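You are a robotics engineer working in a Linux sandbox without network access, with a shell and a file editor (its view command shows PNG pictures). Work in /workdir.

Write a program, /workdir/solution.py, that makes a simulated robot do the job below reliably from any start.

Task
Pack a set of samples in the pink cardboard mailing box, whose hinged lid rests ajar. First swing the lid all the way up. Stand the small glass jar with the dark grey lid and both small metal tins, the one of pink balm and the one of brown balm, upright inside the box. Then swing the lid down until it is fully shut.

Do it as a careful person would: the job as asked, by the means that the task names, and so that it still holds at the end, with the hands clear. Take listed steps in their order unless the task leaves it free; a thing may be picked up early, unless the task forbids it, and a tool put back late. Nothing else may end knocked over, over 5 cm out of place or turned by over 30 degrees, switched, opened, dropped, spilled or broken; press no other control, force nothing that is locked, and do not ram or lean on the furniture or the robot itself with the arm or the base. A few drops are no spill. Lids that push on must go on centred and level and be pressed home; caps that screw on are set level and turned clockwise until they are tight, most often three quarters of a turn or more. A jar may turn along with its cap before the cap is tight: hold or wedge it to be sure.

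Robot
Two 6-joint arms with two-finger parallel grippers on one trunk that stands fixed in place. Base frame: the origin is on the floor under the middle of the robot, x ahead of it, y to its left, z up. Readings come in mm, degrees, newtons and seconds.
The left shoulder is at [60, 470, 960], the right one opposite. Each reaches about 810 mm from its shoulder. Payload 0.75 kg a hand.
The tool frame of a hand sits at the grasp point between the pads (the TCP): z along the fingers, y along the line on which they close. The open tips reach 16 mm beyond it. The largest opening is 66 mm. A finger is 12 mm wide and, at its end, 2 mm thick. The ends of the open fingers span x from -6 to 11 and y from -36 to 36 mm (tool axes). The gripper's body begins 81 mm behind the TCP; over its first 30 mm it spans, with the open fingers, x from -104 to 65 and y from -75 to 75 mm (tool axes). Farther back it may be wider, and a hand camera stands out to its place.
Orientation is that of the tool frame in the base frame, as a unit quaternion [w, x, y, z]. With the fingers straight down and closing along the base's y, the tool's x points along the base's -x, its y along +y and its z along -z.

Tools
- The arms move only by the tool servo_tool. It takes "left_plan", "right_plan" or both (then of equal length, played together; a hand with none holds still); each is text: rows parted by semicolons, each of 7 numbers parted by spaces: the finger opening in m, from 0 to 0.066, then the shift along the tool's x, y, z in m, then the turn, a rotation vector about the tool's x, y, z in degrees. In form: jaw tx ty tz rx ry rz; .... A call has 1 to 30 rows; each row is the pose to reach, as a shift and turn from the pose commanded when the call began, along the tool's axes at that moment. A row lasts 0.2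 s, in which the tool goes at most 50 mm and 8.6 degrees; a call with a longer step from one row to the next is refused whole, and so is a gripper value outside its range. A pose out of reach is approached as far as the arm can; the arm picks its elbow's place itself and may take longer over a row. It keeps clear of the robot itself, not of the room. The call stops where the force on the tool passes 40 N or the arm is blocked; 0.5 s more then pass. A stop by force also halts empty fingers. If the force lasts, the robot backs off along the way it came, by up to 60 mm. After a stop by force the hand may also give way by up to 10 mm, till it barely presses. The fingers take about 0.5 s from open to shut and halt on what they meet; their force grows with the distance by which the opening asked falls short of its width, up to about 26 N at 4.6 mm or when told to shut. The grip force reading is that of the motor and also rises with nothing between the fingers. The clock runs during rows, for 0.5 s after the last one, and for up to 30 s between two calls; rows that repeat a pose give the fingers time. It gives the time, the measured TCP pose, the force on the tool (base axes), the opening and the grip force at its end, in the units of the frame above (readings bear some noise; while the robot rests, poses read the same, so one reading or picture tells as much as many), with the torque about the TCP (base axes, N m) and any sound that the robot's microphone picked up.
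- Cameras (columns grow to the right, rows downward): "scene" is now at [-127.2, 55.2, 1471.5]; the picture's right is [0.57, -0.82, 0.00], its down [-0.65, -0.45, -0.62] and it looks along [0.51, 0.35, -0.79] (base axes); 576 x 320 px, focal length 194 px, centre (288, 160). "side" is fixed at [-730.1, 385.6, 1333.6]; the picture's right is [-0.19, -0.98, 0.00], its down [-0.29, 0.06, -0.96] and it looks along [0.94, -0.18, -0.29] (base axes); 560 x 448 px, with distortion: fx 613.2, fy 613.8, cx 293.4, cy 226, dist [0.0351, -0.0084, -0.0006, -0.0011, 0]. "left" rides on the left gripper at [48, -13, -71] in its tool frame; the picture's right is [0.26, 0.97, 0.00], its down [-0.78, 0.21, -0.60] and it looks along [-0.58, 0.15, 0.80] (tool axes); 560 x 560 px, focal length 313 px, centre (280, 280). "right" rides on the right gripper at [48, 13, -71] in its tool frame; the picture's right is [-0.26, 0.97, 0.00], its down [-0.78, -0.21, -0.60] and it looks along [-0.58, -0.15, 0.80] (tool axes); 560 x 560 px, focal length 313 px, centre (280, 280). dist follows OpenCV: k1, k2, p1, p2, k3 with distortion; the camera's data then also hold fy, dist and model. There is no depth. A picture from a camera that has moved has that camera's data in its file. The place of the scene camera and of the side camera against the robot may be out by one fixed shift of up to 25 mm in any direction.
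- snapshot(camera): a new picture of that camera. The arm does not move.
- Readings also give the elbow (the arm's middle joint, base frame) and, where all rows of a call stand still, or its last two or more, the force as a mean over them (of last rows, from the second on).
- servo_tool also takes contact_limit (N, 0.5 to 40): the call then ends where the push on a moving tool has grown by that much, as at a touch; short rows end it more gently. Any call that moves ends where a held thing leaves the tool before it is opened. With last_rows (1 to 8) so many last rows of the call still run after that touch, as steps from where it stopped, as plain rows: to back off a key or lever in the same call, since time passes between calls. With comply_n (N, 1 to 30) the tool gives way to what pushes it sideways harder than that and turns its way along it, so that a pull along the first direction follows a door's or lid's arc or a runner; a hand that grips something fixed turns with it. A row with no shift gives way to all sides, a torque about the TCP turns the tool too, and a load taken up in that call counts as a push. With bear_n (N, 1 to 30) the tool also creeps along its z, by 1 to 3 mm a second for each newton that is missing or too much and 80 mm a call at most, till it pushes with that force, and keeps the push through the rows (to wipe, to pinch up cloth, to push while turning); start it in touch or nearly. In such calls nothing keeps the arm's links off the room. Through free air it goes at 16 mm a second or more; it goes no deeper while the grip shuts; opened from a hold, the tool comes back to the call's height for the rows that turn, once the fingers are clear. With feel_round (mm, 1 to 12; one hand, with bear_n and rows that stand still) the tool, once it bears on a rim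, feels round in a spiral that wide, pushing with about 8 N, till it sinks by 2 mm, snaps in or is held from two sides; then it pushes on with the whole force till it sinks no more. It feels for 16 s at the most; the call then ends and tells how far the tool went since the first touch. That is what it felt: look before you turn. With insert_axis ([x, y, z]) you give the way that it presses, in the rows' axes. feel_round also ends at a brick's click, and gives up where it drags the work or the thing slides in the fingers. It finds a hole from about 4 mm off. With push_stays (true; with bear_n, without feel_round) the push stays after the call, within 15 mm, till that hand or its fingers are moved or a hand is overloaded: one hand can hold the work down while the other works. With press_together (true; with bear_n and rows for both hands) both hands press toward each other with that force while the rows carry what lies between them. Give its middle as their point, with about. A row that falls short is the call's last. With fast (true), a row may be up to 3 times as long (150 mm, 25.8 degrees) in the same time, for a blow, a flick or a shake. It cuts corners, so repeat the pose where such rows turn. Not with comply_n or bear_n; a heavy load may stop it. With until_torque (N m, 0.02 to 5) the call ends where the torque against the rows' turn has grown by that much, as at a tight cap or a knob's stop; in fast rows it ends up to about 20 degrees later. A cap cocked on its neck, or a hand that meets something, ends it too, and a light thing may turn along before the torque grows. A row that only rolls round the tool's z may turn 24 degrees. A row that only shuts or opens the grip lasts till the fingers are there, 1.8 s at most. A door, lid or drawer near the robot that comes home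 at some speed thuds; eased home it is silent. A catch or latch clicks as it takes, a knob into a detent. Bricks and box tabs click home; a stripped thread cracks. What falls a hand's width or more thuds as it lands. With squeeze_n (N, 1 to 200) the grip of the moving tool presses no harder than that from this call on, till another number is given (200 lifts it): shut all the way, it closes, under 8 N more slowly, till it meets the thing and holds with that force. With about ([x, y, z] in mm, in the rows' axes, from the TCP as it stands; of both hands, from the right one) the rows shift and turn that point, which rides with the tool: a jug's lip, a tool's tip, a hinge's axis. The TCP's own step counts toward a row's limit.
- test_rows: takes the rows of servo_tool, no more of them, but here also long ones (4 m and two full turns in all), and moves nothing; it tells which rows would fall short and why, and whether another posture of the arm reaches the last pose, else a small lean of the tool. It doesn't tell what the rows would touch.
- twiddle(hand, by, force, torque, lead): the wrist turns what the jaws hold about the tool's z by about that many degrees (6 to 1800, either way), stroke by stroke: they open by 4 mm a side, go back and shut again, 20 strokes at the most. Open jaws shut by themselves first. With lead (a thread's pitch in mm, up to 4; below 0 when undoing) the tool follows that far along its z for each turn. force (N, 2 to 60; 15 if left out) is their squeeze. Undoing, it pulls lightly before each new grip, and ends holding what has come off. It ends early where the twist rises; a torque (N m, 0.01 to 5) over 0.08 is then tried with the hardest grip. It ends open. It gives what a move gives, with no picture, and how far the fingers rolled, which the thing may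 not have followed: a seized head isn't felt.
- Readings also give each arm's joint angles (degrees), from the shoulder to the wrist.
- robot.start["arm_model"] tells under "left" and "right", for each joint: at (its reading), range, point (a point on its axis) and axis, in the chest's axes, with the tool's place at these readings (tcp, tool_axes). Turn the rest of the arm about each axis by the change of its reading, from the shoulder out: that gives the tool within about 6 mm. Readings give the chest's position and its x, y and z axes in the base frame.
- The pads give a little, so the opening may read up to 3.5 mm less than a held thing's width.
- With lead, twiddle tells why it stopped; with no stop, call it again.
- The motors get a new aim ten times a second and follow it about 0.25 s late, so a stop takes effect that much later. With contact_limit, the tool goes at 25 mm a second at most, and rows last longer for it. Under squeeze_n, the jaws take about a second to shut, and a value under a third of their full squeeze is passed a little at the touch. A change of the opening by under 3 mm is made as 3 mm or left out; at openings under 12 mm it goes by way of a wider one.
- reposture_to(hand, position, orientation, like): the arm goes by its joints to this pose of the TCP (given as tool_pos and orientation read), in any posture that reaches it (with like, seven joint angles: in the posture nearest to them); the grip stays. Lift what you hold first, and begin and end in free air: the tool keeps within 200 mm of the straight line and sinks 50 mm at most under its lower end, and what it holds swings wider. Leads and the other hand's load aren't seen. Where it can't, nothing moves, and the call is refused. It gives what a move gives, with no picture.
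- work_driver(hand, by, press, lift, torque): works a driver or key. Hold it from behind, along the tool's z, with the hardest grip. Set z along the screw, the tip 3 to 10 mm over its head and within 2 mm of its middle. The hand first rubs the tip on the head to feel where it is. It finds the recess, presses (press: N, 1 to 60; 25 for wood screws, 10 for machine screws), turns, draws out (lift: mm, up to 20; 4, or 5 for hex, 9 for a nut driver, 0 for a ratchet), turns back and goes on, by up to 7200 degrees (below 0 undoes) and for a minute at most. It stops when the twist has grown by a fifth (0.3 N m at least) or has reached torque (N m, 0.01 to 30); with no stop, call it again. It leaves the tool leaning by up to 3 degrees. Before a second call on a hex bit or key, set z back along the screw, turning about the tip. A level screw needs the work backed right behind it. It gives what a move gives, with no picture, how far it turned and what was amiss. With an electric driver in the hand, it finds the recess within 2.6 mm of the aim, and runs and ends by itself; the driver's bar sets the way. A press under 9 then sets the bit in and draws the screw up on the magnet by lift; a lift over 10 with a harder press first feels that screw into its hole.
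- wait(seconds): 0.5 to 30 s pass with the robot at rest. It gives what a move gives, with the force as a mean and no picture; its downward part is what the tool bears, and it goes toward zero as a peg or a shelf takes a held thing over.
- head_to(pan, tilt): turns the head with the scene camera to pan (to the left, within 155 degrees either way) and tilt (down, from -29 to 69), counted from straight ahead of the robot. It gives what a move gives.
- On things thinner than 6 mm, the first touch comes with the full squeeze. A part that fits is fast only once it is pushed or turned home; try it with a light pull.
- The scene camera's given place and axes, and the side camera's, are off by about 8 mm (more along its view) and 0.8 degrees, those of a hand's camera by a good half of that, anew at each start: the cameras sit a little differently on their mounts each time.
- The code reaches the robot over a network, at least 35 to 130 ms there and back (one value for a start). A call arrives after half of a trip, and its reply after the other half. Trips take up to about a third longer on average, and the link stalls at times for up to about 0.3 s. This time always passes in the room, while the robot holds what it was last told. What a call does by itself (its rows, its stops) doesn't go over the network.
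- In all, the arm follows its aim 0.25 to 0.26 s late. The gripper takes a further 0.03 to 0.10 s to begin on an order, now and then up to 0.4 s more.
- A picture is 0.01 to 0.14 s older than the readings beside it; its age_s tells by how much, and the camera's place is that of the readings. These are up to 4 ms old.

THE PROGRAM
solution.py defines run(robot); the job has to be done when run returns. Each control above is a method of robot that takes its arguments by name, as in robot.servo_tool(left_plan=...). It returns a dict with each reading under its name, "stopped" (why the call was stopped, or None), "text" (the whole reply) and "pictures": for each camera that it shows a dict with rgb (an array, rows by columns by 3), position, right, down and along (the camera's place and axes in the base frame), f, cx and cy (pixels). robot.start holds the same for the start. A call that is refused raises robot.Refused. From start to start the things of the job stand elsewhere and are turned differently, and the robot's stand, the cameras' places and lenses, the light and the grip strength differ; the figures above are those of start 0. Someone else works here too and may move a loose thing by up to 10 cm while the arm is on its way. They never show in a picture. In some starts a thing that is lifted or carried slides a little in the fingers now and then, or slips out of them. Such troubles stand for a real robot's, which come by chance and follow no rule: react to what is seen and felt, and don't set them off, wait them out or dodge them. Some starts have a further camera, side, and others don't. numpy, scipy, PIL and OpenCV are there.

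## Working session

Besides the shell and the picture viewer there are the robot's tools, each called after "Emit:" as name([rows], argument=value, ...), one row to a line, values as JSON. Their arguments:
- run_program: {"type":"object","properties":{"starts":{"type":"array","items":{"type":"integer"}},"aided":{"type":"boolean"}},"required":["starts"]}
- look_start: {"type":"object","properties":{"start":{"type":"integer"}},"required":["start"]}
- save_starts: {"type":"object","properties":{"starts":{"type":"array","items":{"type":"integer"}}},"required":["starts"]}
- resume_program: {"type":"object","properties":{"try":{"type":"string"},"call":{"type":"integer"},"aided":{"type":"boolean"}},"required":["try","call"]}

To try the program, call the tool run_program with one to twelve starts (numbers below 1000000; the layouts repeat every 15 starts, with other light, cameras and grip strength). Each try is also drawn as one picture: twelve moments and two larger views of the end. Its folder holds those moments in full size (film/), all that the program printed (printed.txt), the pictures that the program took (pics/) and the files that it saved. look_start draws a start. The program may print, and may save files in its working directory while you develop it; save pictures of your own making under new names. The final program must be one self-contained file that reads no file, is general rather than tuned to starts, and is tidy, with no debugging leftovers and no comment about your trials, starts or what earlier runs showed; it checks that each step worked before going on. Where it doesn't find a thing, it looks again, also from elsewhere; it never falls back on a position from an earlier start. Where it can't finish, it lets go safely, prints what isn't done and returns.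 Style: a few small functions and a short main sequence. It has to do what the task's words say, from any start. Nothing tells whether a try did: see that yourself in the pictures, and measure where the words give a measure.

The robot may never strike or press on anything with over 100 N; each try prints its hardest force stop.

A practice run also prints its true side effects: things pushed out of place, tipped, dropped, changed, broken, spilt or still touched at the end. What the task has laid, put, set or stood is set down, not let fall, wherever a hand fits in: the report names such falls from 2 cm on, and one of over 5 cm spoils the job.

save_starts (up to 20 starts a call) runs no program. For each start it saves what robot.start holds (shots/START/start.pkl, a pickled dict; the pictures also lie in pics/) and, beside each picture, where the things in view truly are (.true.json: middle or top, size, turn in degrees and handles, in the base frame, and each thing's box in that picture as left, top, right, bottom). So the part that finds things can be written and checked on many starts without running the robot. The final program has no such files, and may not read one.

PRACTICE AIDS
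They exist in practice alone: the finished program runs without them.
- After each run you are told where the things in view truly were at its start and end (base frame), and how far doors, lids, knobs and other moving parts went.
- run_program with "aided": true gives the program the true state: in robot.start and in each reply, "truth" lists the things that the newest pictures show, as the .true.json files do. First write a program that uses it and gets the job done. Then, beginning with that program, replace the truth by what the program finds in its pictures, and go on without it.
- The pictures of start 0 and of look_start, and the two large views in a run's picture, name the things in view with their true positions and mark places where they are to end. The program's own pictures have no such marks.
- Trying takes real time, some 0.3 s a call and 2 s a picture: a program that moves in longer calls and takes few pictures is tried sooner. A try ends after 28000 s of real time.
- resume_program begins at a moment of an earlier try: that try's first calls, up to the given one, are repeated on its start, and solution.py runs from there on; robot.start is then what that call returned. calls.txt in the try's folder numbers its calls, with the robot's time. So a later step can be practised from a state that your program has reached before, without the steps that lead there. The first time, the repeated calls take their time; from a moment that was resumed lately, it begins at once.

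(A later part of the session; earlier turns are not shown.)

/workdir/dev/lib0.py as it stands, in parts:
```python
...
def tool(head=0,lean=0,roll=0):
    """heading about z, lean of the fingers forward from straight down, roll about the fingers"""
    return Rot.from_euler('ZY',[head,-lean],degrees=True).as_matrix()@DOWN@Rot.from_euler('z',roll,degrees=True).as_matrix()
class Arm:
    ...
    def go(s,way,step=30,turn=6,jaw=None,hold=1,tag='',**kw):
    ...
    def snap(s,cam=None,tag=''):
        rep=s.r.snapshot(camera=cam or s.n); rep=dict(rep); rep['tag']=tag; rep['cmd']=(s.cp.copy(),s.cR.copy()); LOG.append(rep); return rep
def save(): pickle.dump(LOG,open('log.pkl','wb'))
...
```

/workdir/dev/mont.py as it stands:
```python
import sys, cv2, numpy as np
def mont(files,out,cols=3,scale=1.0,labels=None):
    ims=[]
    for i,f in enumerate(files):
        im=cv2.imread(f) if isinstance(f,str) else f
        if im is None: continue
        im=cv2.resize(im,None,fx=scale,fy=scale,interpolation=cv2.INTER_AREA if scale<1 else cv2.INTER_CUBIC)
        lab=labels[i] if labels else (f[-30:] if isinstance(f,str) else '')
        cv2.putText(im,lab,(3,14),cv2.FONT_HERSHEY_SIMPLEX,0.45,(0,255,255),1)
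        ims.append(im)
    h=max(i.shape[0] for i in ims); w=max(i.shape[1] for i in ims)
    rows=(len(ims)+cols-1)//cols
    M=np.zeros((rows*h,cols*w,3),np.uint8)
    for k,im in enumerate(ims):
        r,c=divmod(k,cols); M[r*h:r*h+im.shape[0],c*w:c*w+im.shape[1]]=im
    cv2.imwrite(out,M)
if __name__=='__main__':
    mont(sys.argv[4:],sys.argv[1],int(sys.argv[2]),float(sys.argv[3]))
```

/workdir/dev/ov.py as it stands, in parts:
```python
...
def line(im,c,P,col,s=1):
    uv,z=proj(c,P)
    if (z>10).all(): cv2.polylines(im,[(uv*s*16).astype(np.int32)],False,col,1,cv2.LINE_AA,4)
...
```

Emit:
run_program(starts=[1], aided=true)

```text
start 1: the program ran to its end; ended at 35 s after 35 calls; force stops 0; side effects: none; picture: runs/003_start1/film.png
truly, at the start (base frame, mm): pink mailer lid middle [453.0, 330.0, 847.0], turned to 29.3 degrees (shut 0.0, open 130.0); sample jar middle [410.0, 110.0, 774.0], turned -90.0 degrees; pink mailer inside top [450.0, 330.0, 753.0], turned -90.0 degrees; balm tin middle [411.0, 35.0, 771.0], turned 174.0 degrees; balm tin middle [489.0, 123.0, 771.0], turned -85.0 degrees; glass cleaner spray trigger middle [480.0, -253.0, 975.0], turned to -0.0 degrees (shut 0.0, open 20.0); glass cleaner spray middle [480.0, -290.0, 885.0], turned -90.0 degrees; card reader middle [530.0, -460.0, 761.0], turned -78.0 degrees; pink mailer middle [450.0, 330.0, 780.0], turned -90.0 degrees; eye shadow palette lid middle [606.0, 546.0, 805.0], turned to 105.0 degrees (shut 0.0, open 125.0); eye shadow palette middle [550.0, 540.0, 756.0], turned -84.0 degrees; lip gloss middle [530.0, 690.0, 802.0], turned -90.0 degrees; lip gloss middle [500.0, 730.0, 802.0], turned -90.0 degrees; airbrush compressor vent valve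 middle [693.0, -150.0, 939.0], turned to 0.0 degrees (shut 0.0, open 90.0); lip gloss middle [530.0, 770.0, 802.0], turned -90.0 degrees
truly, at the end (base frame, mm): pink mailer lid middle [561.0, 330.0, 867.0], turned to 129.4 degrees (shut 0.0, open 130.0); sample jar middle [410.0, 110.0, 774.0], turned -90.0 degrees; pink mailer inside top [451.0, 330.0, 753.0], turned -90.0 degrees; balm tin middle [411.0, 35.0, 771.0], turned 174.0 degrees; balm tin middle [489.0, 123.0, 771.0], turned -85.0 degrees; glass cleaner spray trigger middle [480.0, -253.0, 975.0], turned to -0.0 degrees (shut 0.0, open 20.0); pink mailer middle [451.0, 330.0, 780.0], turned -90.0 degrees; glass cleaner spray middle [480.0, -290.0, 885.0], turned -90.0 degrees; card reader middle [530.0, -460.0, 761.0], turned -78.0 degrees; lid middle [410.0, 110.0, 795.0], turned -90.0 degrees; eye shadow palette middle [550.0, 540.0, 756.0], turned -84.0 degrees; eye shadow palette lid middle [606.0, 546.0, 805.0], turned to 105.0 degrees (shut 0.0, open 125.0); airbrush air slider middle [554.0, 17.0, 864.0], slid to 0.0 (shut 0.0, open 18.0); airbrush middle [521.0, 25.0, 814.0], turned -120.0 degrees; microfibre cloth middle [635.0, 167.0, 753.0], its own corners [[562.0, 246.0, 754.0], [558.0, 99.0, 753.0], [705.0, 91.0, 755.0], [709.0, 238.0, 754.0]], 100% lying open; airbrush holder middle [530.0, 20.0, 767.0], turned -120.0 degrees
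truly, parts that move: pink mailer lid turns from 0 (shut) to 130 (open) degrees: 29.3 at the start, 29.3 to 129.4 on the way, 129.4 at the end; glass cleaner spray trigger turns from 0 (shut) to 20 (open) degrees: -0 at the start, -0 to -0 on the way, -0 at the end; eye shadow palette lid turns from 0 (shut) to 125 (open) degrees: 105 at the start, 105 to 105 on the way, 105 at the end; airbrush compressor vent valve turns from 0 (shut) to 90 (open) degrees: 0 at the start, 0 to 0 on the way, 0 at the end; airbrush air slider slides from 0 (shut) to 18 (open) mm: 0 at the start, 0 to 0 on the way, 0 at the end; bulb mirror power switch slides from 0 (shut) to 18 (open) mm: 0 at the start, 0 to 0 on the way, 0 at the end
 left t 2.4 cmd [325. 350. 962.] err [0.9 1.5 4.9] rerr [-0.3 -0.9  0.4] F [ 0.2 -1.4  6.8] w 0.0  [('lid', 29.3), ([450.0, 330.0, 780.0], -90.0, 0)]
 left t 4.0 cmd [344.3 350.  866. ] err [ 2.9 -0.6  5.2] rerr [-0.3 -0.9  0.1] F [ 1.  -2.6  4.5] w 0.0  [('lid', 29.3), ([450.0, 330.0, 780.0], -90.0, 0)]
 left t 5.9 cmd [387.8 350.  854.4] err [-1.4  2.9  1.3] rerr [ 0.4 -0.2  0. ] F [-11.4   4.6   4. ] w 0.0  [('lid', 29.3), ([450.0, 330.0, 780.0], -90.0, 0)]
 left t 7.8 cmd [399.8 350.  883.3] err [-4.3  3.5 -8.4] rerr [1.1 1.2 0.1] F [-3.4 -0.6 -8.7] w 0.0  [('lid', 32.6), ([450.0, 330.0, 780.0], -90.0, 0)]
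 left t 9.7 cmd [418.8 350.  908.2] err [-4.2  2.9 -9.3] rerr [1.  1.3 0. ] F [-2.1 -1.1 -7.8] w 0.0  [('lid', 44.8), ([451.0, 330.0, 780.0], -90.0, 0)]
 left t 11.4 cmd [443.7 350.  927.2] err [-3.7  2.9 -5. ] rerr [0.7 0.7 0.2] F [-8.2  0.9 -2.6] w 0.0  [('lid', 58.6), ([451.0, 330.0, 780.0], -90.0, 0)]
 left t 13.3 cmd [472.6 350.  939.2] err [-2.9  2.1 -0.3] rerr [0.3 0.2 0.2] F [-13.3   5.    0.7] w 0.0  [('lid', 73.9), ([451.0, 330.0, 780.0], -90.0, 0)]
 left t 15.1 cmd [503.7 350.  943.3] err [-3.7  1.9 -0.1] rerr [0.3 0.3 0.1] F [-12.6   4.6   0.7] w 0.0  [('lid', 88.8), ([451.0, 330.0, 780.0], -90.0, 0)]
 left t 17.0 cmd [534.7 350.  939.2] err [-4.   1.5 -0.5] rerr [0.4 0.4 0.3] F [-13.8   3.2   1. ] w 0.0  [('lid', 103.8), ([451.0, 330.0, 780.0], -90.0, 0)]
 left t 18.5 cmd [554.4 350.  932.1] err [-3.4  1.4 -0.4] rerr [0.3 0.4 0.2] F [-14.1   2.9   1.4] w 0.0  [('lid', 114.1), ([451.0, 330.0, 780.0], -90.0, 0)]
 left t 19.9 cmd [563.7 350.  927.2] err [-2.9  1.4 -0.3] rerr [0.3 0.4 0.2] F [-14.8   3.8   1.6] w 0.0  [('lid', 119.4), ([451.0, 330.0, 780.0], -90.0, 0)]
 left t 21.4 cmd [572.5 350.  921.6] err [-2.9  1.1 -0.2] rerr [0.3 0.4 0.2] F [-14.3   4.1   1.2] w 0.0  [('lid', 124.4), ([451.0, 330.0, 780.0], -90.0, 0)]
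 left t 22.8 cmd [580.8 350.  915.2] err [-3.6  1.2 -0.6] rerr [0.4 0.5 0. ] F [-13.7   3.6   2.2] w 0.0  [('lid', 129.3), ([451.0, 330.0, 780.0], -90.0, 0)]
 left t 26.9 cmd [449.  350.  973.7] err [ 3.   0.7 -5.2] rerr [0.4 0.6 0. ] F [13.8 -4.7 -2.8] w 0.0  [('lid', 129.4), ([451.0, 330.0, 780.0], -90.0, 0)]
[('lid', 129.4), ([451.0, 330.0, 780.0], -90.0, 0)]
 left t 34.9 cmd [ 395.  330. 1012.] err [-2.3  1.4 -0.7] rerr [ 0.5 -0.3 -0.2] F [-14.    5.3  -7.4] w 66.0  [('lid', 129.4), ([451.0, 330.0, 780.0], -90.0, 0)]
```

```bash
cd /workdir; python3 - <<'E'
import pickle,sys,cv2
sys.path.insert(0,'dev')
from mont import mont
L=pickle.load(open('runs/003_start1/log.pkl','rb'))
s=[r['pictures']['side']['rgb'][...,::-1][90:448,100:460] for r in L if 'side' in r['pictures']]
mont(s,'dev/m1.png',5,1.0,[str(i) for i in range(20)])
s=[r['pictures']['left']['rgb'][...,::-1] for r in L if 'left' in r['pictures']]
mont([s[i] for i in (0,1,2,4,5,7,8,9)],'dev/m2.png',4,0.8,[str(i) for i in range(20)])
E
```

```text
(no output)
```

View /workdir/dev/m1.png

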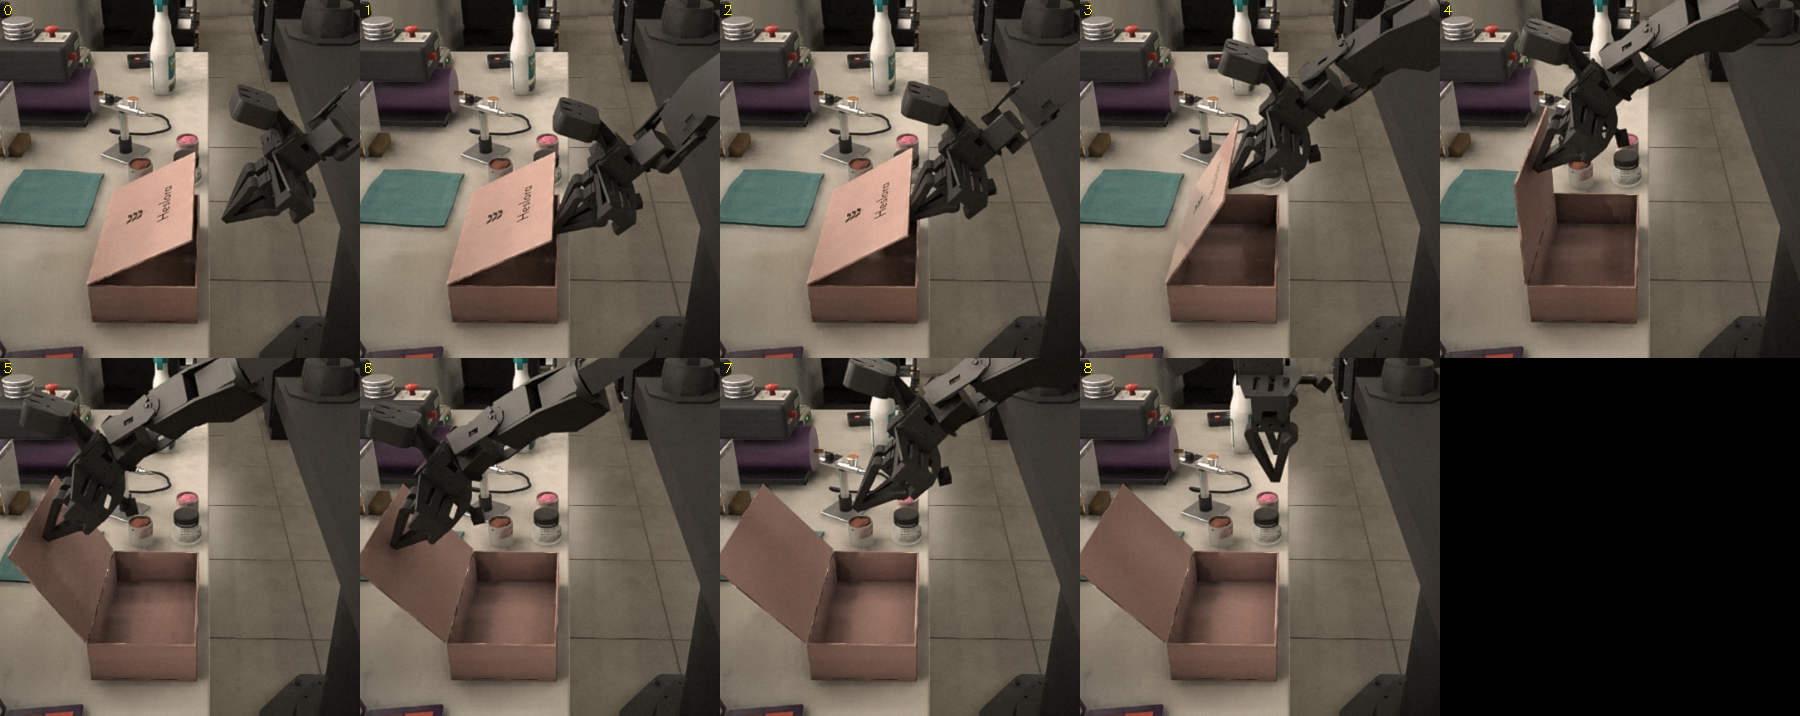

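View /workdir/dev/m2.png

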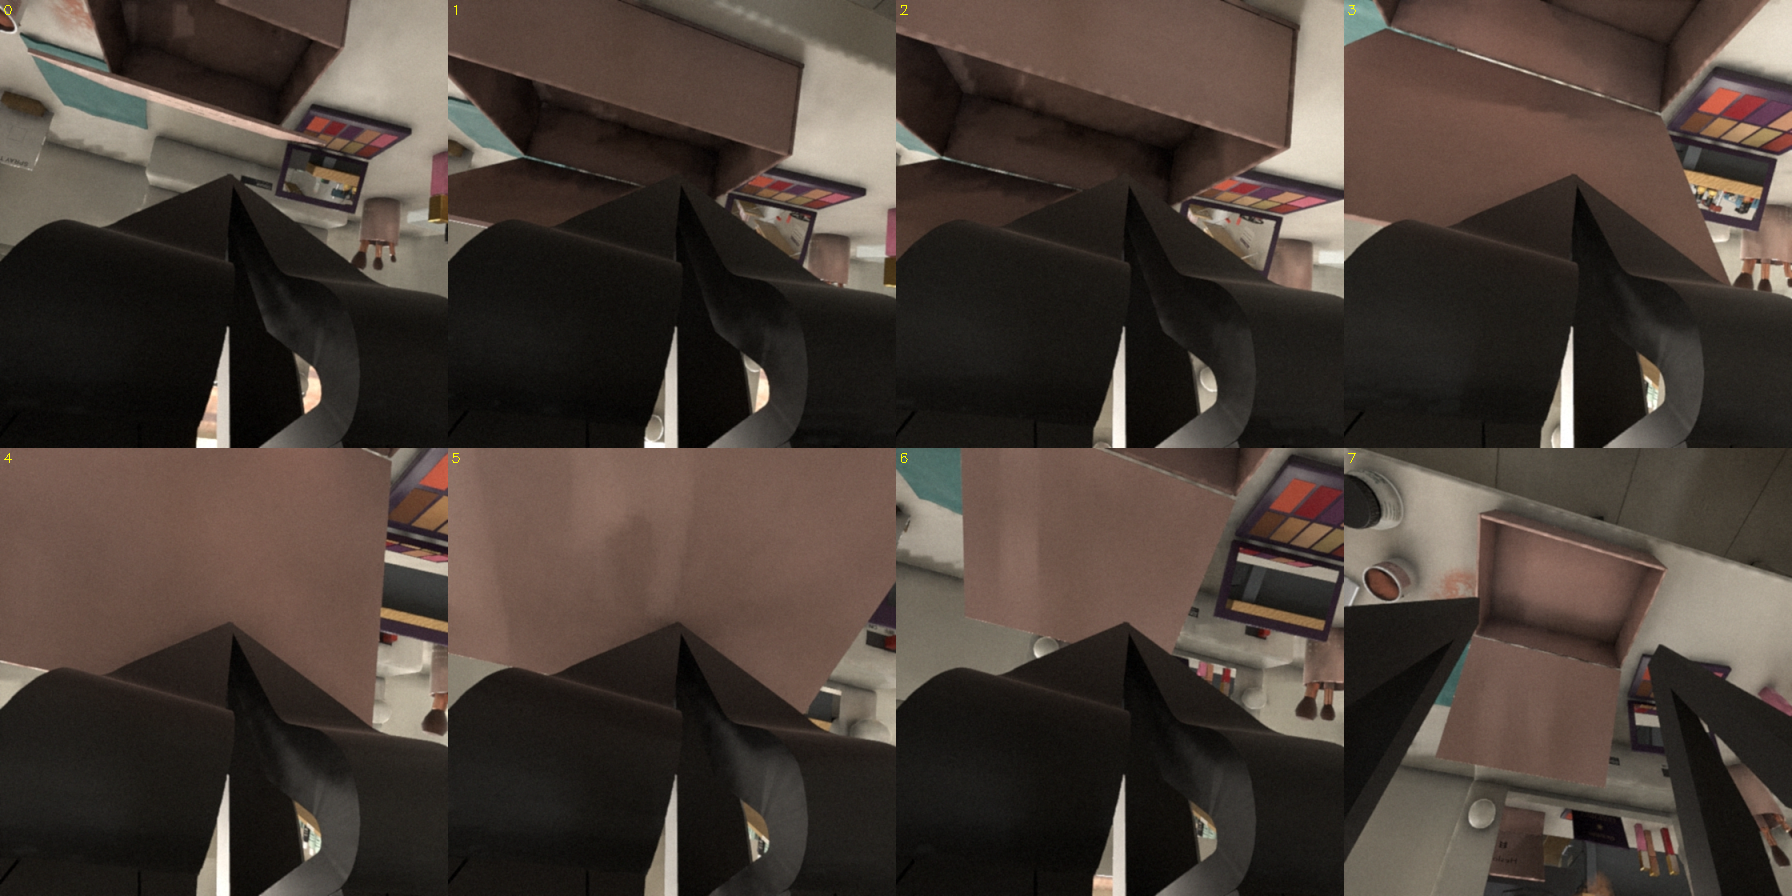

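```bash
cd /workdir; cat dev/lib0.py > solution.py; cat >> solution.py <<'E'
def run(robot):
    L=Arm(robot,'left')
    T={t['name']:t for t in robot.start['truth']}
    tins=[t for t in robot.start['truth'] if t['name']=='balm tin']
    h=np.array(T['pink mailer lid']['pivot']); b=np.array(T['pink mailer']['centre'])
    R=tool(0,45)
    def at(th,r,R=R,off=0):
        th=np.radians(th); return (h+r*np.array([-np.cos(th),0,np.sin(th)])+[off,20,0]-16*R[:,2],R)
    L.go([(h+[-190,20,150],R),at(15,165),at(15,120)],jaw=0)
    L.go([at(a,120) for a in range(20,136,5)],step=12); L.snap('side')
    L.go([at(100,120),at(70,160),(h+[-120,0,200],tool(0,0))],step=20)
    L.go([(h+[-120,0,200],tool(0,0))],jaw=66); L.snap()
    for t in tins:
        c=np.array(t['centre']); Q=tool(-30,10)
        L.go([((c[0],c[1],930),Q)]); L.snap()
        L.go([((c[0],c[1],830),Q)]); L.snap(); L.snap('side')
        L.go([((c[0],c[1],930),Q)])
    c=np.array(T['sample jar']['centre']); Q=tool(-80,10)
    L.go([((c[0],c[1],930),Q)]); L.snap()
    L.go([((c[0],c[1],835),Q)]); L.snap()
    L.go([(L.cp+(np.array([c[0],c[1],835])-L.p),Q)]); L.snap()
    L.go([(L.cp+[0,0,-47],Q)],step=8); L.snap(); L.snap('side')
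    L.go([(L.cp,Q)],jaw=0); L.snap(); print(L.rep['left_grip_force'])
    L.go([(L.cp+[0,0,85],Q)],step=15); L.snap()
    Q=tool(-20,10)
    L.go([((b[0],b[1],L.cp[2]),Q)],step=15); L.snap(); L.snap('side')
    L.go([((b[0],b[1],785),Q)],step=8,contact_limit=6); L.snap(); L.snap('side')
    L.go([(L.cp,Q)],jaw=62); L.snap()
    L.go([(L.cp+[0,0,90],Q)],step=15); L.snap()
    Q=tool(-90,0)
    L.go([(L.cp+[0,0,100],Q),(h+[85,20,170],Q)],jaw=66); L.snap(); L.snap('side')
    L.go([(h+[80,20,100],Q)],step=10); L.snap(); L.snap('side')
    def far(th):
        t=np.radians(th)
        if th>90: p=h+142*np.array([-np.cos(t),0,np.sin(t)])-[0,0,24]
        else: p=h+118*np.array([-np.cos(t),0,np.sin(t)])
        return (p+[-33,20,16],Q)
    for a in (110,90,60,30,10,3,0,-3):
        L.go([far(a+3),far(a)],step=8)
        if a in(110,60,0): L.snap('side')
    print(L.rep['text'][-300:])
    L.go([(L.cp+[0,0,150],Q),(h+[-120,0,200],tool())]); L.snap()
    save()
E
```

```text
(no output)
```

Emit:
run_program(starts=[1], aided=true)

```text
start 1: the program ran to its end; ended at 74 s after 60 calls; force stops 0; side effects: sample jar was dropped, not set down; sample jar was let fall 5 cm into its place; picture: runs/004_start1/film.png
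truly, at the start (base frame, mm): pink mailer lid middle [453.0, 330.0, 847.0], turned to 29.3 degrees (shut 0.0, open 130.0); sample jar middle [410.0, 110.0, 774.0], turned -90.0 degrees; pink mailer inside top [450.0, 330.0, 753.0], turned -90.0 degrees; balm tin middle [411.0, 35.0, 771.0], turned 174.0 degrees; balm tin middle [489.0, 123.0, 771.0], turned -85.0 degrees; glass cleaner spray trigger middle [480.0, -253.0, 975.0], turned to -0.0 degrees (shut 0.0, open 20.0); glass cleaner spray middle [480.0, -290.0, 885.0], turned -90.0 degrees; card reader middle [530.0, -460.0, 761.0], turned -78.0 degrees; pink mailer middle [450.0, 330.0, 780.0], turned -90.0 degrees; eye shadow palette lid middle [606.0, 546.0, 805.0], turned to 105.0 degrees (shut 0.0, open 125.0); eye shadow palette middle [550.0, 540.0, 756.0], turned -84.0 degrees; lip gloss middle [530.0, 690.0, 802.0], turned -90.0 degrees; lip gloss middle [500.0, 730.0, 802.0], turned -90.0 degrees; airbrush compressor vent valve middle [693.0, -150.0, 939.0], turned to 0.0 degrees (shut 0.0, open 90.0); lip gloss middle [530.0, 770.0, 802.0], turned -90.0 degrees
truly, at the end (base frame, mm): pink mailer lid middle [444.0, 331.0, 812.0], turned to -0.0 degrees (shut 0.0, open 130.0); balm tin middle [411.0, 35.0, 771.0], turned 174.0 degrees; balm tin middle [489.0, 123.0, 771.0], turned -85.0 degrees; glass cleaner spray trigger middle [480.0, -253.0, 975.0], turned to -0.0 degrees (shut 0.0, open 20.0); pink mailer middle [450.0, 331.0, 780.0], turned -90.0 degrees; glass cleaner spray middle [480.0, -290.0, 885.0], turned -90.0 degrees; card reader middle [530.0, -460.0, 761.0], turned -78.0 degrees; eye shadow palette middle [550.0, 540.0, 756.0], turned -84.0 degrees; eye shadow palette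 lid middle [606.0, 546.0, 805.0], turned to 105.0 degrees (shut 0.0, open 125.0); airbrush air slider middle [554.0, 17.0, 864.0], slid to 0.0 (shut 0.0, open 18.0); airbrush middle [521.0, 25.0, 814.0], turned -120.0 degrees; microfibre cloth middle [635.0, 167.0, 753.0], its own corners [[562.0, 246.0, 754.0], [558.0, 99.0, 753.0], [705.0, 91.0, 755.0], [709.0, 238.0, 754.0]], 100% lying open; airbrush holder middle [530.0, 20.0, 767.0], turned -120.0 degrees; lip gloss middle [530.0, 690.0, 802.0], turned -90.0 degrees; bulb mirror middle [790.0, 470.0, 985.0], turned -90.0 degrees; airbrush compressor vent valve middle [693.0, -150.0, 939.0], turned to 0.0 degrees (shut 0.0, open 90.0)
truly, parts that move: pink mailer lid turns from 0 (shut) to 130 (open) degrees: 29.3 at the start, -0 to 130 on the way, -0 at the end; glass cleaner spray trigger turns from 0 (shut) to 20 (open) degrees: -0 at the start, -0 to -0 on the way, -0 at the end; eye shadow palette lid turns from 0 (shut) to 125 (open) degrees: 105 at the start, 105 to 105 on the way, 105 at the end; airbrush compressor vent valve turns from 0 (shut) to 90 (open) degrees: 0 at the start, 0 to 0 on the way, 0 at the end; bulb mirror power switch slides from 0 (shut) to 18 (open) mm: 0 at the start, 0 to 0 on the way, 0 at the end; airbrush air slider slides from 0 (shut) to 18 (open) mm: 0 at the start, 0 to 0 on the way, 0 at the end; airbrush compressor power switch slides from 0 (shut) to 18 (open) mm: 0 at the start, 0 to 0 on the way, 0 at the end
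 (left hand): the force on the tool changed by as much as was asked; the commanded pose now lies on the row's line, as far along as the tool got
 left t 44.6 cmd [450.4 330.2 857.8] err [-0.1  0.2 -1.9] rerr [-0.1  0.1 -0. ] F [12.9 -4.3  0.3] w 62.0  [('lid', 130.0), ([451.0, 330.0, 780.0], -90.0, 0)]
 left t 46.6 cmd [450.4 330.2 947.8] err [ -3.8   1.1 -11.3] rerr [ 0.3  1.3 -0. ] F [-1.7 -0.2 -9.8] w 62.0  [('lid', 130.0), ([451.0, 330.0, 780.0], -90.0, 0)]
 left t 51.0 cmd [600. 350. 982.] err [-3.1  0.6  3.5] rerr [-0.5 -0.2  0.2] F [-32.9   6.6 -11.7] w 66.0  [('lid', 130.0), ([451.0, 330.0, 780.0], -90.0, 0)]
 left t 53.5 cmd [595. 350. 912.] err [ -1.7   1.4 -13.5] rerr [-0.1  1.5  0.2] F [31.  -6.3  1.6] w 66.0  [('lid', 130.0), ([451.0, 330.0, 780.0], -90.0, 0)]
 left t 56.4 cmd [530.6 350.  937.4] err [ -0.5   2.8 -10.4] rerr [-0.2  1.3  0.2] F [24.1 -5.   1.9] w 66.0  [('lid', 110.4), ([451.0, 330.0, 780.0], -90.0, 0)]
 left t 58.6 cmd [482. 350. 946.] err [-0.6  1.6 -7.8] rerr [-0.2  1.1  0.2] F [19.8 -4.8  0.3] w 66.0  [('lid', 88.2), ([451.0, 330.0, 780.0], -90.0, 0)]
 left t 61.0 cmd [423.  350.  930.2] err [-0.2  1.5 -4.5] rerr [-0.2  0.8 -0. ] F [17.3 -5.   1.1] w 66.0  [('lid', 57.1), ([451.0, 330.0, 780.0], -90.0, 0)]
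 left t 63.4 cmd [379.8 350.  887. ] err [ 0.1  1.  -2.7] rerr [-0.2  0.5  0.1] F [14.3 -3.5 -1.5] w 66.0  [('lid', 27.4), ([451.0, 330.0, 780.0], -90.0, 0)]
 left t 65.3 cmd [365.8 350.  848.5] err [ 2.5 -0.2  6.4] rerr [-0.6 -1.   0.2] F [ 3.8 -0.3  6.7] w 66.0  [('lid', 12.5), ([451.0, 330.0, 780.0], -90.0, 0)]
 left t 66.7 cmd [364.2 350.  834.2] err [ 2.9 -0.1  6.9] rerr [-0.8 -1.1 -0. ] F [3.5 0.2 6.8] w 66.0  [('lid', 5.9), ([451.0, 330.0, 780.0], -90.0, 0)]
 left t 67.9 cmd [364. 350. 828.] err [ 2.6 -0.3  7.2] rerr [-0.7 -1.1 -0. ] F [ 4.5 -1.6  7.1] w 66.0  [('lid', 3.0), ([451.0, 330.0, 780.0], -90.0, 0)]
 left t 69.1 cmd [364.2 350.  821.8] err [ 3.6 -0.5  7.2] rerr [-0.7 -1.1 -0. ] F [3.1 0.7 8. ] w 66.0  [('lid', -0.0), ([451.0, 330.0, 780.0], -90.0, 0)]

right_joint angles: [0.1, -4.0, 0.0, 99.2, 0.2, 85.1, 0.1]
right_elbow: [99.0, -470.1, 1262.9]
left joints allow a turn about the tool's z of: [100.0, -240.0]
chest position: [-0.0, -0.1, 959.9]
chest axes: [[1.0, 0.0, 0.0], [0.0, 1.0, 0.0], [0.0, 0.0, 1.0]]
head pan, tilt: [31.5, 43.6]
heard: thud
 left t 73.9 cmd [ 395.  330. 1012.] err [-3.4  3.3  2.1] rerr [-0.3 -0.5 -0.1] F [-14.1   6.4  -6.5] w 66.0  [('lid', -0.0), ([450.0, 331.0, 780.0], -90.0, 0)]
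```

```bash
cd /workdir; grep " left t" runs/004_start1/printed.txt | cut -c1-125 | sed -n 5,20p; python3 - <<'E'
import pickle,sys,cv2
sys.path.insert(0,'dev')
from mont import mont
L=pickle.load(open('runs/004_start1/log.pkl','rb'))
s=[r['pictures']['left']['rgb'][...,::-1] for r in L if 'left' in r['pictures']]
print(len(s))
mont([s[i] for i in (2,4,7,8,9,11)],'dev/m2.png',3,1.0,[str(i) for i in range(20)])
E
```

```text
 left t 18.6 cmd [411.  35. 930.] err [ 0.6  3.2 -2.6] rerr [0.8 0.1 0.5] F [-16.2  20.6  -5.2] w 66.0  [('lid', 130.0), ([45
 left t 20.2 cmd [411.  35. 830.] err [2.6 0.7 3. ] rerr [ 0.3 -0.3  0. ] F [ 4.7 -5.   6. ] w 66.0  [('lid', 130.0), ([451.0
 left t 21.9 cmd [411.  35. 930.] err [ -0.4   5.3 -25.5] rerr [2.6 1.4 0.5] F [-3.   3.5 -9.2] w 66.0  [('lid', 130.0), ([45
 left t 23.5 cmd [489. 123. 930.] err [  0.2   0.5 -19.5] rerr [1.8 1.3 0. ] F [ 20.7 -18.    1.7] w 66.0  [('lid', 130.0), (
 left t 25.1 cmd [489. 123. 830.] err [ 2.  -0.8  3.9] rerr [ 0.2 -0.4 -0.4] F [ 4.2 -4.7  5. ] w 66.0  [('lid', 130.0), ([45
 left t 26.8 cmd [489. 123. 930.] err [ -2.    3.5 -24.1] rerr [2.2 1.7 0.1] F [-3.2  3.3 -9. ] w 66.0  [('lid', 130.0), ([45
 left t 29.4 cmd [410. 110. 930.] err [  1.5   2.  -16.4] rerr [1.8 1.  0.5] F [ 15.4 -14.1  -0.3] w 66.0  [('lid', 130.0), (
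 left t 31.0 cmd [410. 110. 835.] err [3.1 0.6 3.9] rerr [ 0.4 -0.5  0.1] F [ 4.1 -3.8  6.2] w 66.0  [('lid', 130.0), ([451.0
 left t 32.1 cmd [406.9 109.4 831.1] err [4.3 1.4 3.1] rerr [ 0.4 -0.5  0.1] F [ 5.1 -2.9  6.5] w 66.0  [('lid', 130.0), ([45
 left t 34.2 cmd [406.9 109.4 784.1] err [3.6 1.3 3.6] rerr [ 0.3 -0.5  0.2] F [ 3.6 -4.2  6.1] w 66.0  [('lid', 130.0), ([45
 left t 36.0 cmd [406.9 109.4 784.1] err [3.5 1.2 3.4] rerr [ 0.2 -0.5  0.4] F [ 3.9 -5.1  8.2] w 46.5  [('lid', 130.0), ([45
 left t 38.1 cmd [406.9 109.4 869.1] err [ -3.4   7.2 -21.9] rerr [ 2.4  1.4 -0.2] F [-2.1  2.5 -9.9] w 42.2  [('lid', 130.0)
 left t 41.9 cmd [450.  330.  869.1] err [-0.4 -0.1 -8.9] rerr [ 0.8  1.1 -0.2] F [14.3 -5.8 -5.6] w 41.9  [('lid', 130.0), (
 left t 43.5 cmd [450. 330. 785.] err [ 0.4  0.2 72.8] rerr [ 0.6  0.5 -0.1] F [-2.1  0.6 -2.8] w 41.9 stopped in row 3 (left
 left t 44.6 cmd [450.4 330.2 857.8] err [-0.1  0.2 -1.9] rerr [-0.1  0.1 -0. ] F [12.9 -4.3  0.3] w 62.0  [('lid', 130.0), (
 left t 46.6 cmd [450.4 330.2 947.8] err [ -3.8   1.1 -11.3] rerr [ 0.3  1.3 -0. ] F [-1.7 -0.2 -9.8] w 62.0  [('lid', 130.0)
18
```

View /workdir/dev/m2.png

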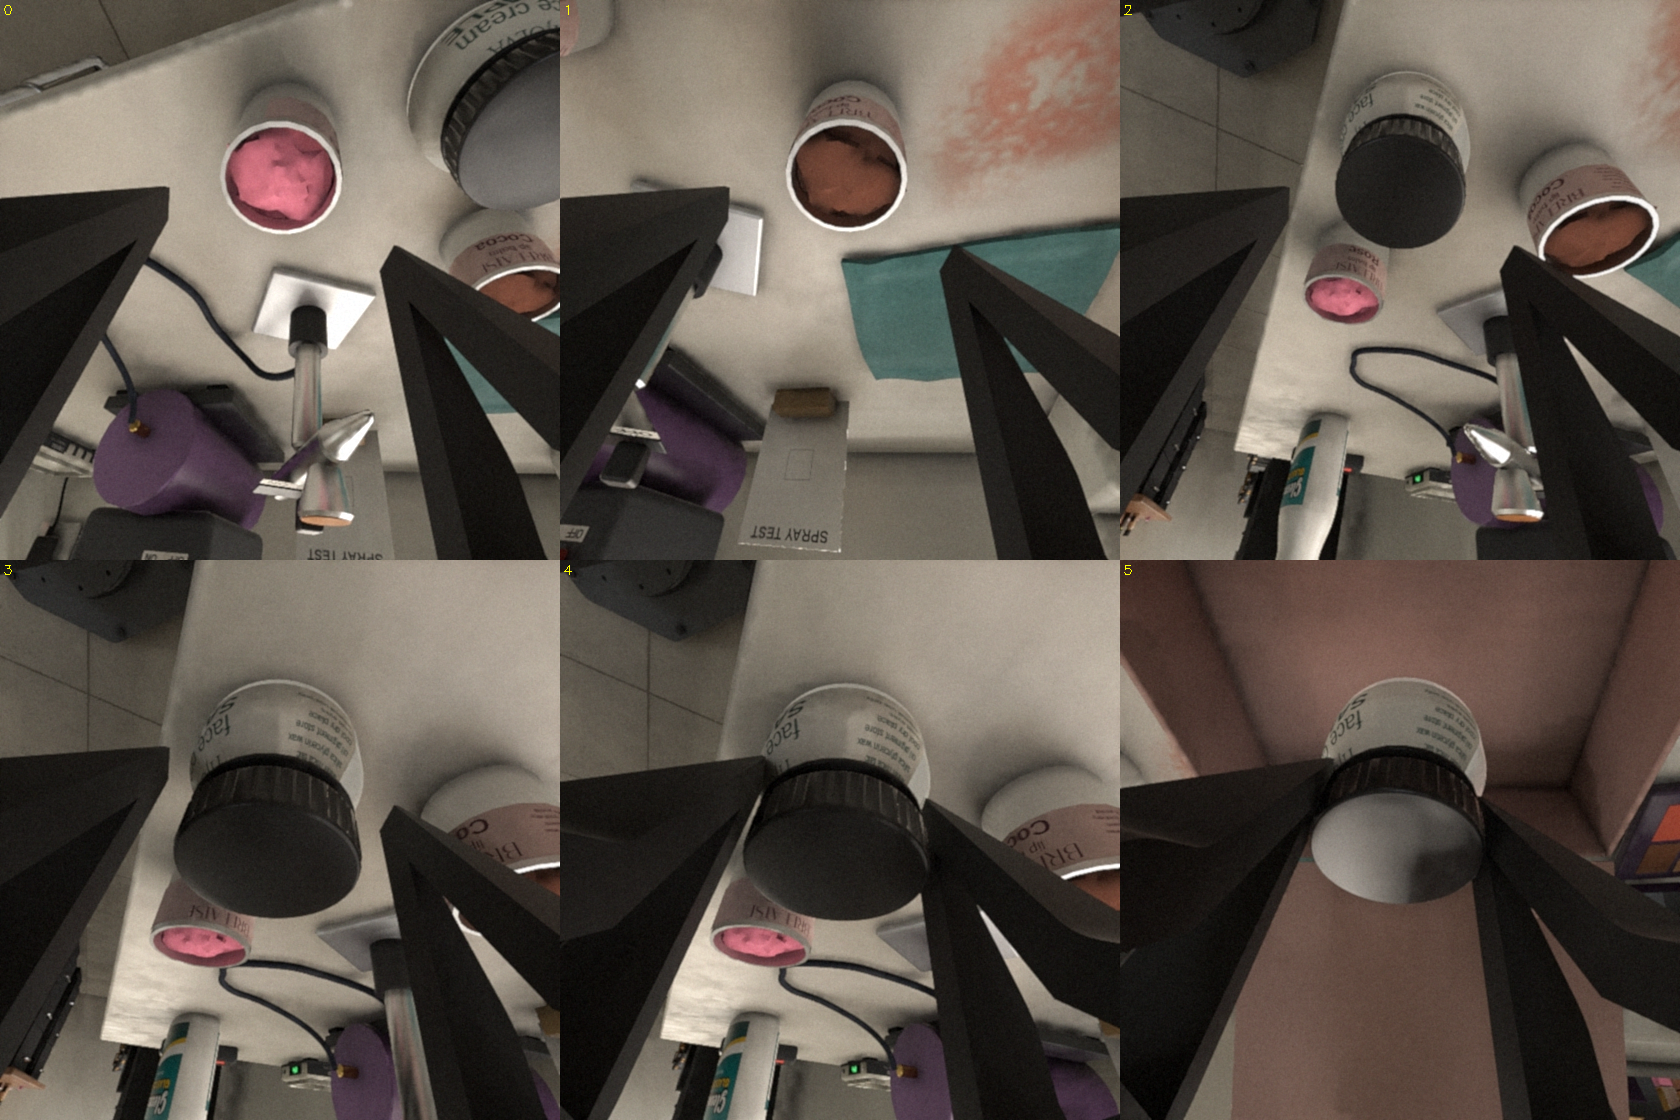

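```bash
cd /workdir; python3 - <<'E'
import pickle,sys,cv2,numpy as np
sys.path.insert(0,'dev')
from mont import mont
L=pickle.load(open('runs/004_start1/log.pkl','rb'))
s=[r['pictures']['left']['rgb'][...,::-1] for r in L if 'left' in r['pictures']]
im=s[4]
im=(255*(im/255.)**0.5).astype(np.uint8)
im=cv2.resize(im[150:],None,fx=2.5,fy=2.5,interpolation=cv2.INTER_CUBIC)
for u in range(0,560,50):
    cv2.line(im,(int(u*2.5),0),(int(u*2.5),12),(0,255,255),1); cv2.putText(im,str(u),(int(u*2.5),24),0,0.45,(0,255,255),1)
for v in range(150,560,50):
    cv2.line(im,(0,int((v-150)*2.5)),(12,int((v-150)*2.5)),(0,255,255),1); cv2.putText(im,str(v),(14,int((v-150)*2.5)+5),0,0.45,(0,255,255),1)
cv2.imwrite('dev/m1.png',im)
s=[r['pictures']['side']['rgb'][...,::-1] for r in L if 'side' in r['pictures']]
s=[(255*(i/255.)**0.6).astype(np.uint8) for i in s]
mont([s[3][100:290,220:410],s[4][130:320,180:370],s[7][130:320,100:290],s[9][150:340,160:350]],'dev/m2.png',4,2.4,list('abcd'))
E
```

```text
(no output)
```

View /workdir/dev/m1.png

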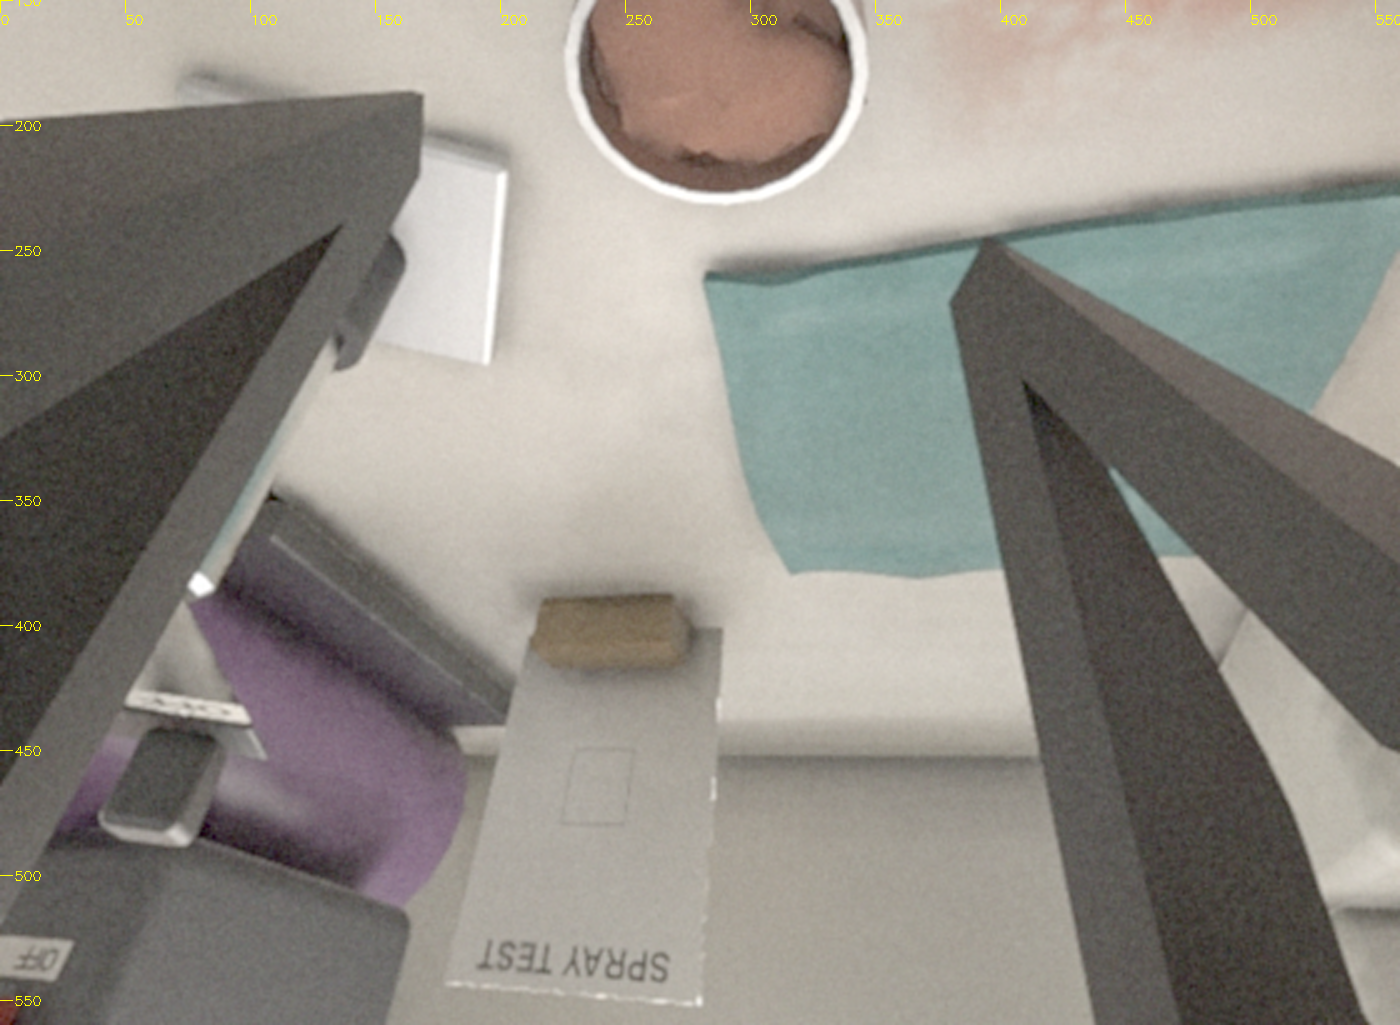

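View /workdir/dev/m2.png

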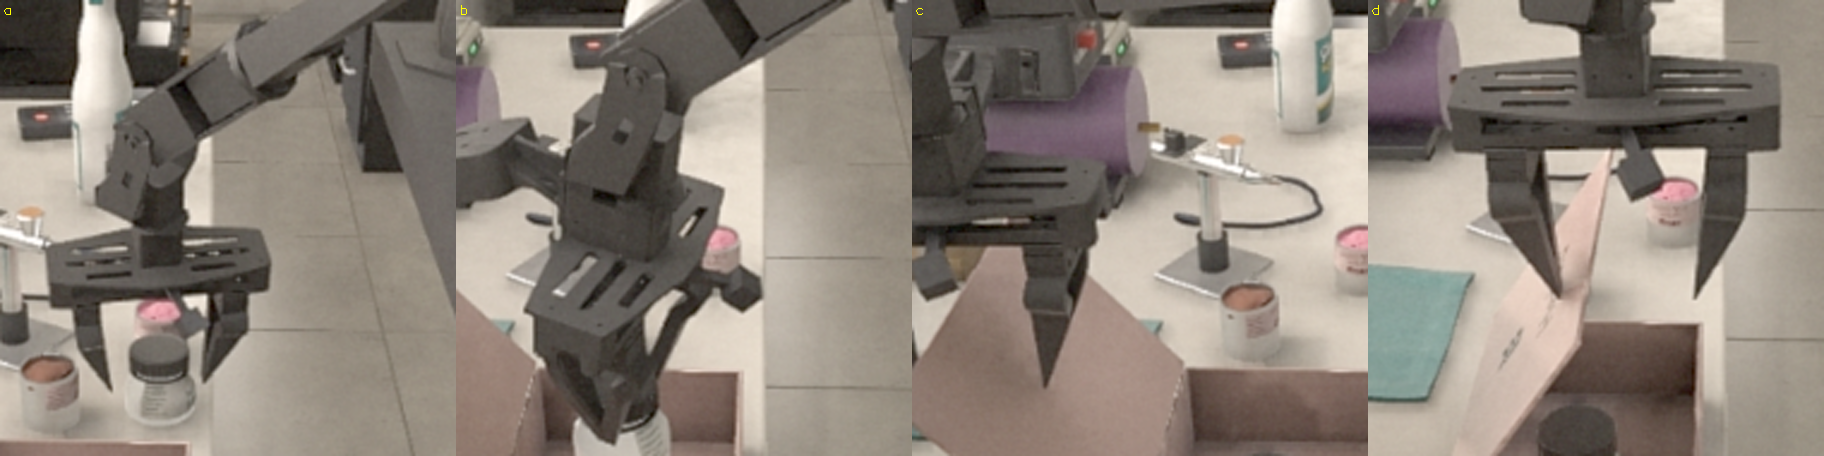

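```bash
cd /workdir; cat > dev/fing.py <<'E'
import pickle,sys,cv2,numpy as np,os
from scipy.spatial.transform import Rotation as Rot
from scipy.optimize import least_squares
sys.path.insert(0,'dev')
from mont import mont
def quat_R(q): return Rot.from_quat([q[1],q[2],q[3],q[0]]).as_matrix()
def mount(rep,pic,hand):
    R=quat_R(rep[hand+'_orientation']); C=np.stack([pic['right'],pic['down'],pic['along']],1)
    return R.T@(pic['position']-rep[hand+'_tool_pos']),R.T@C
data=[]
for s in sorted(int(x) for x in os.listdir('shots')):
    if not os.path.exists(f'shots/{s}/start.pkl'): continue
    d=pickle.load(open(f'shots/{s}/start.pkl','rb'))
    for h in('left','right'):
        p,C=mount(d,d['pictures'][h],h); data.append((s,h,p,C,d['pictures'][h]['rgb']))
M={}
for h in('left','right'):
    P=np.array([x[2] for x in data if x[1]==h]); C=Rot.from_matrix([x[3] for x in data if x[1]==h]).mean().as_matrix()
    print(h,P.mean(0),P.std(0),C.round(4)); M[h]=(P.mean(0),C)
def pts(shape,w=66):
    x1,x2,z1,z2,t,a,b,c=shape; out=[]
    for s in(-1,1):
        P1=np.array([x1,s*w/2,z1]);P2=np.array([x2,s*w/2,z2]);P3=np.array([x1,s*(w/2+t),z1])
        for A,B,n,sg in((P3+np.array([a,s*b,-1])*40,P3,20,1),(P1,P2,8,1),(P2,P2+np.array([-c,0,-1])*65,20,1)):
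            u=(np.arange(n)+1)/(n+1); out.append((A+u[:,None]*(B-A),np.tile(-s*(B-A)/np.linalg.norm(B-A),(n,1))))
    return np.vstack([o[0] for o in out]),np.vstack([o[1] for o in out])
def proj(P,h,x):
    p,C=M[h]; Q=(P-p-x[:3])@(C@Rot.from_rotvec(x[3:6],degrees=True).as_matrix()); return 279.5+312.9*Q[:,:2]/Q[:,2:]
def meas(g,uv,n,reach):
    k=np.arange(-reach,reach+.1,.5); XY=(uv[:,None]+k[None,:,None]*n[:,None]).astype(np.float32)
    pr=cv2.remap(g,XY[...,0],XY[...,1],cv2.INTER_LINEAR,borderMode=cv2.BORDER_REPLICATE)
    gr=np.zeros_like(pr); gr[:,2:-2]=pr[:,4:]-pr[:,:-4]
    dark=np.zeros_like(pr); dark[:,8:]=pr[:,:-8]
    sc=gr/(dark+30)
    i=sc[:,8:-3].argmax(1)+8; r=np.arange(len(i))
    for _ in range(3): i=np.clip(i+np.where(gr[r,i+1]>gr[r,i],1,np.where(gr[r,i-1]>gr[r,i],-1,0)),3,len(k)-4)
    a,b,c=gr[r,i-1],gr[r,i],gr[r,i+1]; off=k[i]+.25*np.clip((a-c)/(a-2*b+c-1e-6),-2,2)
    ok=(b>12)&(uv>4).all(1)&(uv<555).all(1)
    return uv+off[:,None]*n,ok
def normals(h,x,shape):
    P,T=pts(shape); uv=proj(P,h,x); t=proj(P+.1*T,h,x)-uv; t/=np.linalg.norm(t,axis=1)[:,None]; return uv,np.stack([t[:,1],-t[:,0]],1)
if __name__=='__main__':
    shape=np.array([6,-6,16,16,1.5,.35,.35,.35]); X=np.zeros((len(data),6)); G=[cv2.GaussianBlur(d[4].astype(np.float32).mean(2),(0,0),.8) for d in data]
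    for it,reach in enumerate((35,30,20,12,8,6,6)):
        obs=[]
        for d,g,x in zip(data,G,X):
            uv,n=normals(d[1],x,shape); q,ok=meas(g,uv,n,reach); obs.append((q,n,ok))
        def res(v):
            sh=v[:8]; XX=v[8:].reshape(-1,6); P=pts(sh)[0]; r=[]
            for d,x,(q,n,ok) in zip(data,XX,obs):
                e=((proj(P,d[1],x)-q)*n).sum(1)*ok; s=reach/10
                r+=[np.sign(e)*np.sqrt(np.log1p((e/s)**2))*.7,x[:3]/4,x[3:]/.4]
            return np.concatenate(r)
        v=least_squares(res,np.r_[shape,X.ravel()],max_nfev=8).x; shape=v[:8]; X=v[8:].reshape(-1,6); print(shape.round(3))
    print(X.mean(0).round(2),X.std(0).round(2)); 
    for d,x in list(zip(data,X))[:10]: print(d[0],d[1],x.round(2))
    ims=[]
    for d,x in list(zip(data,X))[:12]:
        im=d[4][...,::-1].copy(); uv,n=normals(d[1],x,shape)
        for u in uv: cv2.circle(im,tuple(np.round(u).astype(int)),1,(0,255,0),-1)
        ims.append(im[120:])
    mont(ims,'dev/m1.png',4,.7)
E
time python3 dev/fing.py
```

```text
left [ 47.9648756  -12.64223638 -70.5046152 ] [0.36249355 0.3303323  0.150852  ] [[ 2.558e-01 -7.761e-01 -5.764e-01]
 [ 9.667e-01  2.054e-01  1.524e-01]
 [ 1.000e-04 -5.962e-01  8.028e-01]]
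right [ 48.05246864  12.71891024 -70.36522503] [0.31395581 0.34588051 0.16908615] [[-0.2567 -0.7758 -0.5764]
 [ 0.9665 -0.206  -0.1531]
 [-0.     -0.5964  0.8027]]
[ 9.214 -0.03  17.071 12.013 -1.185  0.208  0.443  0.193]
[11.04  -0.532 16.397 16.186 -5.116  0.219  0.381  0.15 ]
[11.772 -0.241 15.327 15.68  -5.91   0.224  0.361  0.169]
[11.692 -0.183 15.272 15.522 -5.526  0.236  0.323  0.172]
[11.383 -0.242 15.146 15.416 -4.435  0.243  0.298  0.172]
[11.063 -0.29  15.069 15.359 -3.384  0.247  0.282  0.171]
[11.041 -0.295 15.059 15.358 -3.303  0.247  0.282  0.171]
[ 0.    0.35  0.    0.37 -0.02  0.06] [3.18 3.11 5.36 0.31 1.07 0.98]
0 left [ 3.25  3.6  -7.38  0.6  -0.84 -0.9 ]
0 right [-3.26 -2.6   0.59 -0.18  1.34  0.76]
1 left [-1.21  2.97  3.4   0.32 -1.19 -1.21]
1 right [-3.04 -0.75 -1.44  0.23  1.06  1.11]
2 left [ 3.46  4.95 -2.9   0.36 -0.62 -0.85]
2 right [ 0.17 -3.82 -4.44 -0.07  1.18  0.91]
3 left [-3.18  7.09  4.84  0.16 -0.77 -0.64]
3 right [-3.1  -3.03  8.49  0.27  0.77  0.62]
4 left [ 3.03 -3.44 -0.31  0.71 -1.18 -0.92]
4 right [-3.45  0.95  9.63  0.22  1.41  1.44]
real	0m21.251s
user	0m32.913s
sys	0m0.329s
```

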